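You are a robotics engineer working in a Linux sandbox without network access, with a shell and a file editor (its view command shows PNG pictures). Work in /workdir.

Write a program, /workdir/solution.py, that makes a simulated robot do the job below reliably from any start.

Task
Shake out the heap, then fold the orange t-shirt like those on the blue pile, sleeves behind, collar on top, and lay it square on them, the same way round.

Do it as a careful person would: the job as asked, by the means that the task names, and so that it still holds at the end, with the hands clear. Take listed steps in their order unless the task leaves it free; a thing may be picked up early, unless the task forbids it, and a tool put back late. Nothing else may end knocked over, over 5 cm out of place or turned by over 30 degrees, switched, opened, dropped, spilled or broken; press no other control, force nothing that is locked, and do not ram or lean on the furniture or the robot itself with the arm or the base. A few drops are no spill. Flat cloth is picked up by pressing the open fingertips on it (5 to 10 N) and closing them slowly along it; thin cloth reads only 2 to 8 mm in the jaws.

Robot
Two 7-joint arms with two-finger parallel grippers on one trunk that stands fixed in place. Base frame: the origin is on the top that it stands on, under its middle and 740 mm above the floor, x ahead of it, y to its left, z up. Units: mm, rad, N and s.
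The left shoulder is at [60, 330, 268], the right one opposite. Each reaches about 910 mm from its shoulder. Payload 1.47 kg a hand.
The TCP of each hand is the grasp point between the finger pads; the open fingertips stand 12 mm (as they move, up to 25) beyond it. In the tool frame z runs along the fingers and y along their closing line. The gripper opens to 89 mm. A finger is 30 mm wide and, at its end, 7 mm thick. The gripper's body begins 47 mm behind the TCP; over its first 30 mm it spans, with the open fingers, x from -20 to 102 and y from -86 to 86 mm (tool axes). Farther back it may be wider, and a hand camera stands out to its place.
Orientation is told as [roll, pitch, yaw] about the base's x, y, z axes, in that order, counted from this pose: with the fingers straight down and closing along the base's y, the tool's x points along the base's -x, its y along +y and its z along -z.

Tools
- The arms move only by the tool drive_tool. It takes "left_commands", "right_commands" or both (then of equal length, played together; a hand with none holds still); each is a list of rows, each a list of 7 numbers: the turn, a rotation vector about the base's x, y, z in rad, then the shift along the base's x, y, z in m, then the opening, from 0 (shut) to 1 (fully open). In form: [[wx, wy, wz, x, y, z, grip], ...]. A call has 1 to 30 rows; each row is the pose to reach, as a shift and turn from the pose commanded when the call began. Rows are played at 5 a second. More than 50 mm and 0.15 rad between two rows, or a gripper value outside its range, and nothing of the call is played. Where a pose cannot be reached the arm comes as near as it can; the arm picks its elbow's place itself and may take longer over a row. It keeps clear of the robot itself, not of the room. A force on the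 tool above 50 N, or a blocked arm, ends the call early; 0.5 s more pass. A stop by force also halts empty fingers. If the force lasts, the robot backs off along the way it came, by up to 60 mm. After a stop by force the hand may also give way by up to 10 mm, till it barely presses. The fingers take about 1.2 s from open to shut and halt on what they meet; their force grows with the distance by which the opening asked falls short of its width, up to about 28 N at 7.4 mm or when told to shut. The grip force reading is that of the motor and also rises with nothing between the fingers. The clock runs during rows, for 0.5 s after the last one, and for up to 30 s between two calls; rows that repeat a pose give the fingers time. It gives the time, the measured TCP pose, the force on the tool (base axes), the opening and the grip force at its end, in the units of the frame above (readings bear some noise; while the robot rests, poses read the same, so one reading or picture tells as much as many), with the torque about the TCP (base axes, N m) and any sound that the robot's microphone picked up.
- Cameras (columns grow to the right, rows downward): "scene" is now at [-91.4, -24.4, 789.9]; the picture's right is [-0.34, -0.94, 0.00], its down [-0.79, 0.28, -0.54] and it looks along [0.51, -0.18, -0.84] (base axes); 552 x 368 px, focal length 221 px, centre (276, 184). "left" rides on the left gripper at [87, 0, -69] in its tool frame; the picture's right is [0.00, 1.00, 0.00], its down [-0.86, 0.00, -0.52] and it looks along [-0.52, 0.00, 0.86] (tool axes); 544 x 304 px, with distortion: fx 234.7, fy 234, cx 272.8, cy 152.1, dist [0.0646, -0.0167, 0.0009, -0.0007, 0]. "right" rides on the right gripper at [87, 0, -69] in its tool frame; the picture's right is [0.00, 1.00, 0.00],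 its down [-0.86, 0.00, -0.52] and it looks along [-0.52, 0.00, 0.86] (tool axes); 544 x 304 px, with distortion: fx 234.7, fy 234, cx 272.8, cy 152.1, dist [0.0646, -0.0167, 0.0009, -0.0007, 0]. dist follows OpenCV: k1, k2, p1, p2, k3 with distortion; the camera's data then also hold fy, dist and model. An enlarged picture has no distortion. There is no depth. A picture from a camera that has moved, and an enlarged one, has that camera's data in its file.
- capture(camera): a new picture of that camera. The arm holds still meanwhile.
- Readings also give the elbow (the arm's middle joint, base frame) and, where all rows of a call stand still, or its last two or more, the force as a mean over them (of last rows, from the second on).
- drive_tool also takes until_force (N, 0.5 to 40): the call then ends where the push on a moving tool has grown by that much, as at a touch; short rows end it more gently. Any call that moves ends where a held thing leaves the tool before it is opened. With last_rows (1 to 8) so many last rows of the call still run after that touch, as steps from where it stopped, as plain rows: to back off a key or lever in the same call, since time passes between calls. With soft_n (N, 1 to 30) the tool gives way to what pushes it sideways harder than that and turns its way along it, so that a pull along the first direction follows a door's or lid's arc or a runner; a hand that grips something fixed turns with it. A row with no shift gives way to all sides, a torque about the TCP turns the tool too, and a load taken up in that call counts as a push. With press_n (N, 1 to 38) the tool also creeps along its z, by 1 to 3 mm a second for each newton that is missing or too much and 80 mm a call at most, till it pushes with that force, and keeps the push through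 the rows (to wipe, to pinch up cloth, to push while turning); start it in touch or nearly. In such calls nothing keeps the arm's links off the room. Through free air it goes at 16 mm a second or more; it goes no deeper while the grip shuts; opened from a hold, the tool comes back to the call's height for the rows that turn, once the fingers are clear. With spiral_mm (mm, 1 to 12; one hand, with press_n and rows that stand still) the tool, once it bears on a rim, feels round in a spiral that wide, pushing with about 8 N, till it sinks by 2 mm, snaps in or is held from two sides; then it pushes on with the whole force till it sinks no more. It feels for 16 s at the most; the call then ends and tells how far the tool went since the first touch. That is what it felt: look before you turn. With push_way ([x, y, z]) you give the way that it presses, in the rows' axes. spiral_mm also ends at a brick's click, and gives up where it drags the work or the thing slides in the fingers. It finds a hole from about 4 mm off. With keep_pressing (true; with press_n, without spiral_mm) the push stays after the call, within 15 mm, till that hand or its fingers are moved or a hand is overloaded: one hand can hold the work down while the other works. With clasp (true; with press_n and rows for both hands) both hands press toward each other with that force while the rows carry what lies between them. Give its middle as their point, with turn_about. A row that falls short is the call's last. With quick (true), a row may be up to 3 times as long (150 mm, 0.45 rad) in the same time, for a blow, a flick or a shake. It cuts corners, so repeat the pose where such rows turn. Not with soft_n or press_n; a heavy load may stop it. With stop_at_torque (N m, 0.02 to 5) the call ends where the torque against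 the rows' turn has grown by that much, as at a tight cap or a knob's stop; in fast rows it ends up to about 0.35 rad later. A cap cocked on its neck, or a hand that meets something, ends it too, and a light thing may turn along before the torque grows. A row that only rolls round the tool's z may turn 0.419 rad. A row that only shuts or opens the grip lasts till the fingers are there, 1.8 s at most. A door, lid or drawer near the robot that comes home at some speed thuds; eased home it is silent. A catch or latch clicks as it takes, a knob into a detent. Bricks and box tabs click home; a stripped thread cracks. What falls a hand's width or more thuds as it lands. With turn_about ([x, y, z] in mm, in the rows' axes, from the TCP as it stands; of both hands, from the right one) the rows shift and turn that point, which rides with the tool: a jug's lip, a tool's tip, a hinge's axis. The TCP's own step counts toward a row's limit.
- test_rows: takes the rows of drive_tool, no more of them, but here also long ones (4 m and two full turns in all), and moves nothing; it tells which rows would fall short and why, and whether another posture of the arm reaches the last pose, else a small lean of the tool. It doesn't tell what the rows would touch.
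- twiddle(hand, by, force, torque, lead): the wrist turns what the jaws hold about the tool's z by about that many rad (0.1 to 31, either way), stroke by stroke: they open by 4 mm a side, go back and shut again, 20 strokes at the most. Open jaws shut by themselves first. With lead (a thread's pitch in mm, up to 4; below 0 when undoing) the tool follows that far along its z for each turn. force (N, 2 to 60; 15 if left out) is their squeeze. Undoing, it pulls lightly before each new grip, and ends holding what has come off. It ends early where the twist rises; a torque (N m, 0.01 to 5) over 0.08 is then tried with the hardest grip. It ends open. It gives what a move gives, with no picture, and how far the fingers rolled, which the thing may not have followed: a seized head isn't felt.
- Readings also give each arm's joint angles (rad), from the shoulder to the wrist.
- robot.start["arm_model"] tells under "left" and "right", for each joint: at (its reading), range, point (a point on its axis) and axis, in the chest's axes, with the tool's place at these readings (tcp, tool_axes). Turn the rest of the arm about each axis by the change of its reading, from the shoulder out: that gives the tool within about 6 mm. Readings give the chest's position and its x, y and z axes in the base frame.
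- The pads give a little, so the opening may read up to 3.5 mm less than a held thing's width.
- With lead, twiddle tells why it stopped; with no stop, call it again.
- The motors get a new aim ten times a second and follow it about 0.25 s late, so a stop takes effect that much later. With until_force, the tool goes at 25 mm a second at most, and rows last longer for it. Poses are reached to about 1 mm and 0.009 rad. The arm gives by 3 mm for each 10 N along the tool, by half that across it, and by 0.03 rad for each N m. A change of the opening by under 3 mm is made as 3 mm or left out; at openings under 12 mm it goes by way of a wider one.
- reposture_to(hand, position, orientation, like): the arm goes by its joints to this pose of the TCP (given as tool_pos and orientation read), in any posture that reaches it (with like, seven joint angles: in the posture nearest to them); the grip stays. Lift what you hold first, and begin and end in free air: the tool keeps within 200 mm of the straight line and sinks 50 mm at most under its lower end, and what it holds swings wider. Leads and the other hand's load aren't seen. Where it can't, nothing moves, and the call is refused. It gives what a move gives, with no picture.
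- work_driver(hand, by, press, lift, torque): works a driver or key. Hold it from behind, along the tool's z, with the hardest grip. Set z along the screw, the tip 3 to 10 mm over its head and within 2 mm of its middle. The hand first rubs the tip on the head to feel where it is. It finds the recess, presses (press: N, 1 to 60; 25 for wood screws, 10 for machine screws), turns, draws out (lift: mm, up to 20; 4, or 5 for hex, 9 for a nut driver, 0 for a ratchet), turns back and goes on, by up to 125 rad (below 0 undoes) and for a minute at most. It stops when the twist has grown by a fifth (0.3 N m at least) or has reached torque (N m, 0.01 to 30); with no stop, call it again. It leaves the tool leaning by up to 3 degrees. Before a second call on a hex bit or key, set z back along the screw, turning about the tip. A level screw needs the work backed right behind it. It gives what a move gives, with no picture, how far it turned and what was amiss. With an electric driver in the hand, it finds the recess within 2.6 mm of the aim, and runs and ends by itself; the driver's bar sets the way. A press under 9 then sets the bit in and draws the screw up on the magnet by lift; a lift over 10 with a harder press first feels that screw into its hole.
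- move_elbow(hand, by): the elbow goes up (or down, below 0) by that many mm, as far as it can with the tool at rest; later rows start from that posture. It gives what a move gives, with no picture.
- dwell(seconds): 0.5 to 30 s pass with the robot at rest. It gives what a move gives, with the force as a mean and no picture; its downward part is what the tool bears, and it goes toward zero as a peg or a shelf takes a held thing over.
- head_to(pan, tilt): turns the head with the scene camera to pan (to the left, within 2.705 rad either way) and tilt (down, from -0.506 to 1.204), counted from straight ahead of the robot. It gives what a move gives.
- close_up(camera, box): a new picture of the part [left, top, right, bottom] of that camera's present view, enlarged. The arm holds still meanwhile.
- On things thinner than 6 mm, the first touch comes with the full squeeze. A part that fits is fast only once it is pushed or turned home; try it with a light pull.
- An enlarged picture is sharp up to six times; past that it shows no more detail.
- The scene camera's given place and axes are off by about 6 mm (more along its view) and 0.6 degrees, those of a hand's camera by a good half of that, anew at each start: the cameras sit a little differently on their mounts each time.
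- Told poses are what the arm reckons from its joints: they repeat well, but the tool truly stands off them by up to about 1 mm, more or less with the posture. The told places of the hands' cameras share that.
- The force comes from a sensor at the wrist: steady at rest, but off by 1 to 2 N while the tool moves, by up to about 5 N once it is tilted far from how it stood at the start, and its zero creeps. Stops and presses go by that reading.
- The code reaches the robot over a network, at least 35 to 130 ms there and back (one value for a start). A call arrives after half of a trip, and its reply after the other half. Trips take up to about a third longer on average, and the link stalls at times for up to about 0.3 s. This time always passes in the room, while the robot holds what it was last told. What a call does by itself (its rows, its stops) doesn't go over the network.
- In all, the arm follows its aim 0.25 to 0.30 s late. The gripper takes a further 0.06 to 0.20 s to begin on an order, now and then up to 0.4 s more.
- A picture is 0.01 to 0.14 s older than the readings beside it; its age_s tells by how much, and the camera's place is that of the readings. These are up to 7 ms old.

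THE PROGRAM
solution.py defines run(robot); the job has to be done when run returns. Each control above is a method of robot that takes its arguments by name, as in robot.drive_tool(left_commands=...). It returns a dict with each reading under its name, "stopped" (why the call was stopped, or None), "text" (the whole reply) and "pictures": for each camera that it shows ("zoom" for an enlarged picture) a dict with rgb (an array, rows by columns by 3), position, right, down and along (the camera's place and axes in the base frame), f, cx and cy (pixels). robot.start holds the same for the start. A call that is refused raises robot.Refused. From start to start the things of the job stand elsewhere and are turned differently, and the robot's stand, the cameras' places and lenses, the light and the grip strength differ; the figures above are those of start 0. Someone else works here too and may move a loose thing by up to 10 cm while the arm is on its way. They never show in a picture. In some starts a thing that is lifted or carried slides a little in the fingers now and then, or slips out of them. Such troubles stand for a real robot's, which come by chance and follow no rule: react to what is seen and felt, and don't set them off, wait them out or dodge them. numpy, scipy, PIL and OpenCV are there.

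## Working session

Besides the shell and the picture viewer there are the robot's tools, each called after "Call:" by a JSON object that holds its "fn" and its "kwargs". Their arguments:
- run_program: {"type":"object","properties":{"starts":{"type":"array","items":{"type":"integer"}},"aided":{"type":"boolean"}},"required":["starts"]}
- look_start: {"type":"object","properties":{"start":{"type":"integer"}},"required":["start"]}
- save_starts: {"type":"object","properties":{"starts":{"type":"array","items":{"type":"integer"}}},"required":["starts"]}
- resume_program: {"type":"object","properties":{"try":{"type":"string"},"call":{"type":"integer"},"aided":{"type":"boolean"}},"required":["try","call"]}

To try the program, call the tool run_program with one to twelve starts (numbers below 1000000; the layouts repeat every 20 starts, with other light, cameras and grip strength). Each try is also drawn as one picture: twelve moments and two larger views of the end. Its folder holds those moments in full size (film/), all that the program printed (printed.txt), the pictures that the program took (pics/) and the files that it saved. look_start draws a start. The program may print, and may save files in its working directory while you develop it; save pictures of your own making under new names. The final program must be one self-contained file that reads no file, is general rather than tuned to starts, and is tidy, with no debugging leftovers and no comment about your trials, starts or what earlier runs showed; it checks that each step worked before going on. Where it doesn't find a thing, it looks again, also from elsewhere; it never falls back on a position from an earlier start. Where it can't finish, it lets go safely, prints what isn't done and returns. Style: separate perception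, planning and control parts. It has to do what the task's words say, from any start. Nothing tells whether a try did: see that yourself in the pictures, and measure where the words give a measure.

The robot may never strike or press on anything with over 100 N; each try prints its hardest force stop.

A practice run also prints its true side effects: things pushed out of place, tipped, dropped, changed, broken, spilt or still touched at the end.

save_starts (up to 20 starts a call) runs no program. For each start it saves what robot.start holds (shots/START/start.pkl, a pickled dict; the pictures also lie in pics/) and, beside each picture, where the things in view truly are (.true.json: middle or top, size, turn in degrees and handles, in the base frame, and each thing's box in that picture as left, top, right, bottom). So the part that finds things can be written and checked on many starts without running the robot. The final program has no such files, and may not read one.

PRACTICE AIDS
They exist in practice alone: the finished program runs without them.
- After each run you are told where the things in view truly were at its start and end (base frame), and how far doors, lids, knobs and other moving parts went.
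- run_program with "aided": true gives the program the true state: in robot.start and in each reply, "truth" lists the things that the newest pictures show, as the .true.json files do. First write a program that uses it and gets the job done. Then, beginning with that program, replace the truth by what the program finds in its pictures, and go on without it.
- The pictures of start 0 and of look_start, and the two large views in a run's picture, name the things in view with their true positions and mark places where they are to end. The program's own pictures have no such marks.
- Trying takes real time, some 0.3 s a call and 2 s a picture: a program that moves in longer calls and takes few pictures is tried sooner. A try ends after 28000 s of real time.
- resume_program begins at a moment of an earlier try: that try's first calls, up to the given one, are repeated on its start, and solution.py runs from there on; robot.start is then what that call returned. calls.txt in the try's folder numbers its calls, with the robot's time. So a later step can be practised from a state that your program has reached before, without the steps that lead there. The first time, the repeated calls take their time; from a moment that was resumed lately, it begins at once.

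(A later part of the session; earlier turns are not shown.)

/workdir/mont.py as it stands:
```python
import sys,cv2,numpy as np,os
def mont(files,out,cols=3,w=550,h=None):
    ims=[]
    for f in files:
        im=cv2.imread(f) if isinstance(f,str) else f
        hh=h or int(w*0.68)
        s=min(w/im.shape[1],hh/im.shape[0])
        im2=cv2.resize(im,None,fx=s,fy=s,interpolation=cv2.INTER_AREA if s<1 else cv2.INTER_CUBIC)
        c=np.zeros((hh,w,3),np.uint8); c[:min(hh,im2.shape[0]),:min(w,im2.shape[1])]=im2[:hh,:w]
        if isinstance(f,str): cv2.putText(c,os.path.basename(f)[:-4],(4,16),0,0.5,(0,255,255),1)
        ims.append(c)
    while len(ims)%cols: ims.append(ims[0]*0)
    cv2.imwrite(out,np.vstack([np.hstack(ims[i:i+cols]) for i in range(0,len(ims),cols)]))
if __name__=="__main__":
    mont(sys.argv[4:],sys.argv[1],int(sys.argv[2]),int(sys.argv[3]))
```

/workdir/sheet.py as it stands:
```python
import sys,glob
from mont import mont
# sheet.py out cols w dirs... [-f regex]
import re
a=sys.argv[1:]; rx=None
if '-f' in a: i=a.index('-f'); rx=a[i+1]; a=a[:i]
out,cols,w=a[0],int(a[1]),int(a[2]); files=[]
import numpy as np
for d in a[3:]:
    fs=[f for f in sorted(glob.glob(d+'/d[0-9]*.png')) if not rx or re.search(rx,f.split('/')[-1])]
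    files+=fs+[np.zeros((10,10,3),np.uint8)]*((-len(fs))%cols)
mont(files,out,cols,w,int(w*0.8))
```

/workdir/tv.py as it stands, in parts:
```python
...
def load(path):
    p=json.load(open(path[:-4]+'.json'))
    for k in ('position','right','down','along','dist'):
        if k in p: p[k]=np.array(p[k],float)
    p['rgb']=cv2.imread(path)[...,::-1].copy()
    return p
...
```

View /workdir/tmp/s.png

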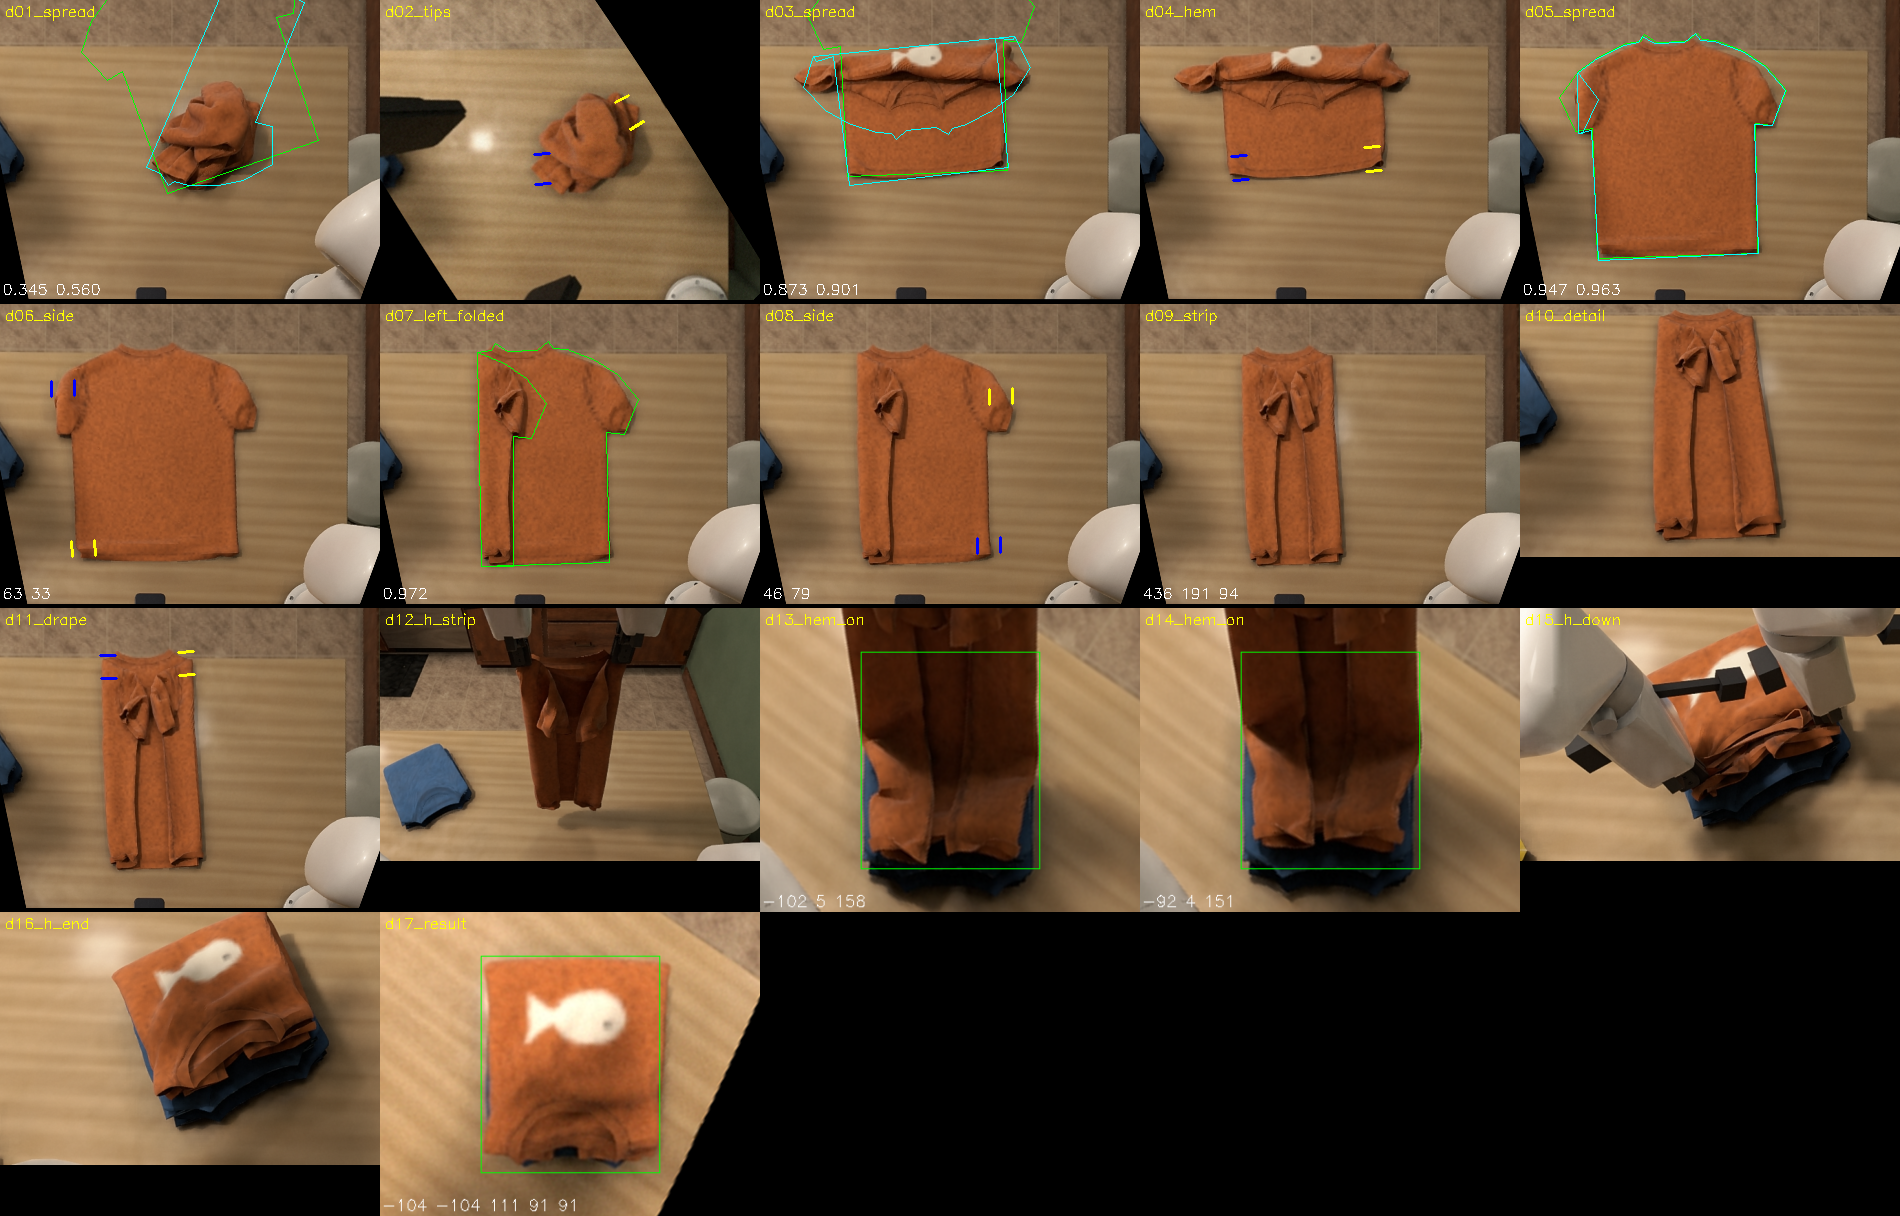

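```bash
cd /workdir && grep -h "INPILE" runs/013_*/log.txt | cut -c1-260; grep -H "  pile " runs/01[0-3]_*/log.txt | cut -c1-100; grep -l "no longer" runs/*/log.txt; grep -h "PILE " runs/01[0-3]_*/log.txt | sort | uniq -c; python3 - <<'E'
import json,glob
d=json.load(open(sorted(glob.glob('shots/0/pics/*scene.true.json'))[0]))
print(json.dumps(d)[:2500])
E
```

```text
  INPILE own [[-100, -11, 58], [-112, 28, 60], [2, 48, 217], [12, -72, 207]] box [[52, -82], [43, 81], [-95, 76], [-105, -70]] neck [50, 1, 325] top 340.0 pile seen [5, -6, 0]
  INPILE own [[-87, -9, 59], [-93, 19, 61], [13, 50, 216], [12, -73, 210]] box [[56, -89], [53, 82], [-82, 73], [-87, -79]] neck [59, 2, 326] top 342.0 pile seen [5, -6, 0]
  INPILE own [[-90, -21, 62], [-95, 26, 53], [-2, 33, 60], [17, -52, 51]] box [[102, -101], [103, 84], [-84, 84], [-92, -85]] neck [-77, 0, 62] top 81.0 pile seen [5, -6, 0]
  INPILE own [[-93, -75, 55], [-73, 24, 55], [5, -1, 286], [29, -129, 170]] box [[62, -137], [58, 76], [-69, 104], [-99, -83]] neck [63, -27, 311] top 350.0 pile seen [4, 0, 0]
  INPILE own [[-93, -85, 55], [-74, 26, 51], [-40, 3, 54], [65, -127, 13]] box [[106, -139], [91, 88], [-94, 82], [-100, -90]] neck [-82, -27, 70] top 86.0 pile seen [4, 0, 0]
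  INPILE own [[-97, -39, 56], [-98, 80, 60], [2, 59, 202], [37, -108, 197]] box [[23, 108], [-89, 104], [-102, -82], [43, -103]] neck [57, 14, 331] top 342.0 pile seen [7, -2, 0]
  INPILE own [[-80, -46, 62], [-87, 57, 60], [14, 61, 201], [46, -112, 201]] box [[71, 74], [-77, 98], [-88, -89], [54, -109]] neck [69, 15, 331] top 344.0 pile seen [7, -2, 0]
  INPILE own [[-79, -49, 60], [-81, 45, 55], [19, 62, 199], [54, -112, 201]] box [[73, 74], [-73, 95], [-80, -96], [61, -108]] neck [71, 15, 330] top 345.0 pile seen [7, -2, 0]
  INPILE own [[-79, -50, 57], [-84, 43, 53], [12, 55, 52], [26, -98, 54]] box [[110, 94], [-79, 93], [-82, -95], [113, -104]] neck [-84, 12, 56] top 87.0 pile seen [7, -2, 0]
runs/010_start0/log.txt:    pile = measure_pile(pictures, place)
runs/010_start112/log.txt:    pile = measure_pile(pictures, place)
runs/010_start22/log.txt:    pile = measure_pile(pictures, place)
runs/010_start43/log.txt:    pile = measure_pile(pictures, place)
runs/010_start66/log.txt:    pile = measure_pile(pictures, place)
runs/010_start85/log.txt:    pile = measure_pile(pictures, place)
runs/011_start0/log.txt:  pile [384. 378.] 124 187 227 37
runs/011_start0/log.txt:  pile [384. 378.] 124 187 227 37
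runs/011_start112/log.txt:  pile [400. 182.] 61 184 221 39
runs/011_start22/log.txt:  pile [369. 311.] 94 183 221 37
runs/011_start43/log.txt:  pile [424. 246.] 96 181 220 36
runs/011_start43/log.txt:  pile [418. 252.] 96 180 215 41
runs/011_start66/log.txt:  pile [449. 327.] 90 182 218 37
runs/011_start85/log.txt:  pile [363. 370.] 76 178 213 38
runs/011_start85/log.txt:  pile [362. 371.] 76 179 215 37
runs/013_start0/log.txt:  pile [384. 378.] 124 187 227 37
runs/013_start0/log.txt:  pile [384. 377.] 124 187 226 39
runs/013_start108/log.txt:  pile [354. 372.] 90 180 220 36
runs/013_start108/log.txt:  pile [355. 371.] 89 182 219 36
runs/013_start108/log.txt:  pile [357. 385.] 90 178 218 42
runs/013_start32/log.txt:  pile [399. 182.] 60 183 220 39
runs/013_start32/log.txt:  pile [404. 174.] 60 182 219 42
runs/013_start32/log.txt:  pile [404. 174.] 60 182 219 42
runs/013_start32/log.txt:  pile [404. 173.] 59 182 218 43
runs/013_start32/log.txt:  pile [404. 174.] 60 182 218 43
runs/013_start53/log.txt:  pile [349. 217.] 112 186 223 37
runs/013_start53/log.txt:  pile [350. 221.] 113 183 219 41
runs/013_start78/log.txt:  pile [391. 332.] 61 182 219 38
runs/013_start78/log.txt:  pile [400. 324.] 61 180 218 42
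runs/013_start87/log.txt:  pile [416. 219.] 79 183 220 36
      1   INPILE own [[-100, -11, 58], [-112, 28, 60], [2, 48, 217], [12, -72, 207]] box [[52, -82], [43, 81], [-95, 76], [-105, -70]] neck [50, 1, 325] top 340.0 pile seen [5, -6, 0]
      1   INPILE own [[-79, -49, 60], [-81, 45, 55], [19, 62, 199], [54, -112, 201]] box [[73, 74], [-73, 95], [-80, -96], [61, -108]] neck [71, 15, 330] top 345.0 pile seen [7, -2, 0]
      1   INPILE own [[-79, -50, 57], [-84, 43, 53], [12, 55, 52], [26, -98, 54]] box [[110, 94], [-79, 93], [-82, -95], [113, -104]] neck [-84, 12, 56] top 87.0 pile seen [7, -2, 0]
      1   INPILE own [[-80, -46, 62], [-87, 57, 60], [14, 61, 201], [46, -112, 201]] box [[71, 74], [-77, 98], [-88, -89], [54, -109]] neck [69, 15, 331] top 344.0 pile seen [7, -2, 0]
      1   INPILE own [[-87, -9, 59], [-93, 19, 61], [13, 50, 216], [12, -73, 210]] box [[56, -89], [53, 82], [-82, 73], [-87, -79]] neck [59, 2, 326] top 342.0 pile seen [5, -6, 0]
      1   INPILE own [[-90, -21, 62], [-95, 26, 53], [-2, 33, 60], [17, -52, 51]] box [[102, -101], [103, 84], [-84, 84], [-92, -85]] neck [-77, 0, 62] top 81.0 pile seen [5, -6, 0]
      1   INPILE own [[-93, -75, 55], [-73, 24, 55], [5, -1, 286], [29, -129, 170]] box [[62, -137], [58, 76], [-69, 104], [-99, -83]] neck [63, -27, 311] top 350.0 pile seen [4, 0, 0]
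      1   INPILE own [[-93, -85, 55], [-74, 26, 51], [-40, 3, 54], [65, -127, 13]] box [[106, -139], [91, 88], [-94, 82], [-100, -90]] neck [-82, -27, 70] top 86.0 pile seen [4, 0, 0]
      1   INPILE own [[-97, -39, 56], [-98, 80, 60], [2, 59, 202], [37, -108, 197]] box [[23, 108], [-89, 104], [-102, -82], [43, -103]] neck [57, 14, 331] top 342.0 pile seen [7, -2, 0]
     11   PILE [346.0, 220.0, 31.0] 112.0
     12   PILE [355.0, 379.0, 31.0] 88.0
     12   PILE [361.0, 370.0, 31.0] 75.0
     13   PILE [367.0, 308.0, 31.0] 93.0
     19   PILE [375.0, 380.0, 31.0] 124.0
      9   PILE [395.0, 330.0, 31.0] 60.0
     23   PILE [401.0, 180.0, 31.0] 61.0
     12   PILE [417.0, 223.0, 31.0] 79.0
     12   PILE [419.0, 251.0, 31.0] 96.0
      8   PILE [446.0, 333.0, 31.0] 90.0
{"time_s": 0.0, "things": [{"name": "orange t-shirt", "centre": [392.0, -119.0, 32.0], "corners": [[493.0, -170.0, 4.0], [344.0, -2.0, 8.0], [294.0, -75.0, 2.0], [463.0, -219.0, 4.0]], "top_z": 111.0, "own_corners": [[471.0, -115.0, 1.0], [399.0, -124.0, 1.0], [343.0, -21.0, 1.0], [447.0, -196.0, 1.0]], "lies_open": 0.2, "neck": [308.0, -97.0, 5.0], "box": [235, 163, 281, 209]}]}
```

```bash
cd /workdir && python3 sheet.py tmp/s.png 4 470 runs/013_start78 runs/013_start32 runs/013_start108 -f 'detail|result|h_end|h_down'
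```

```text
(no output)
```

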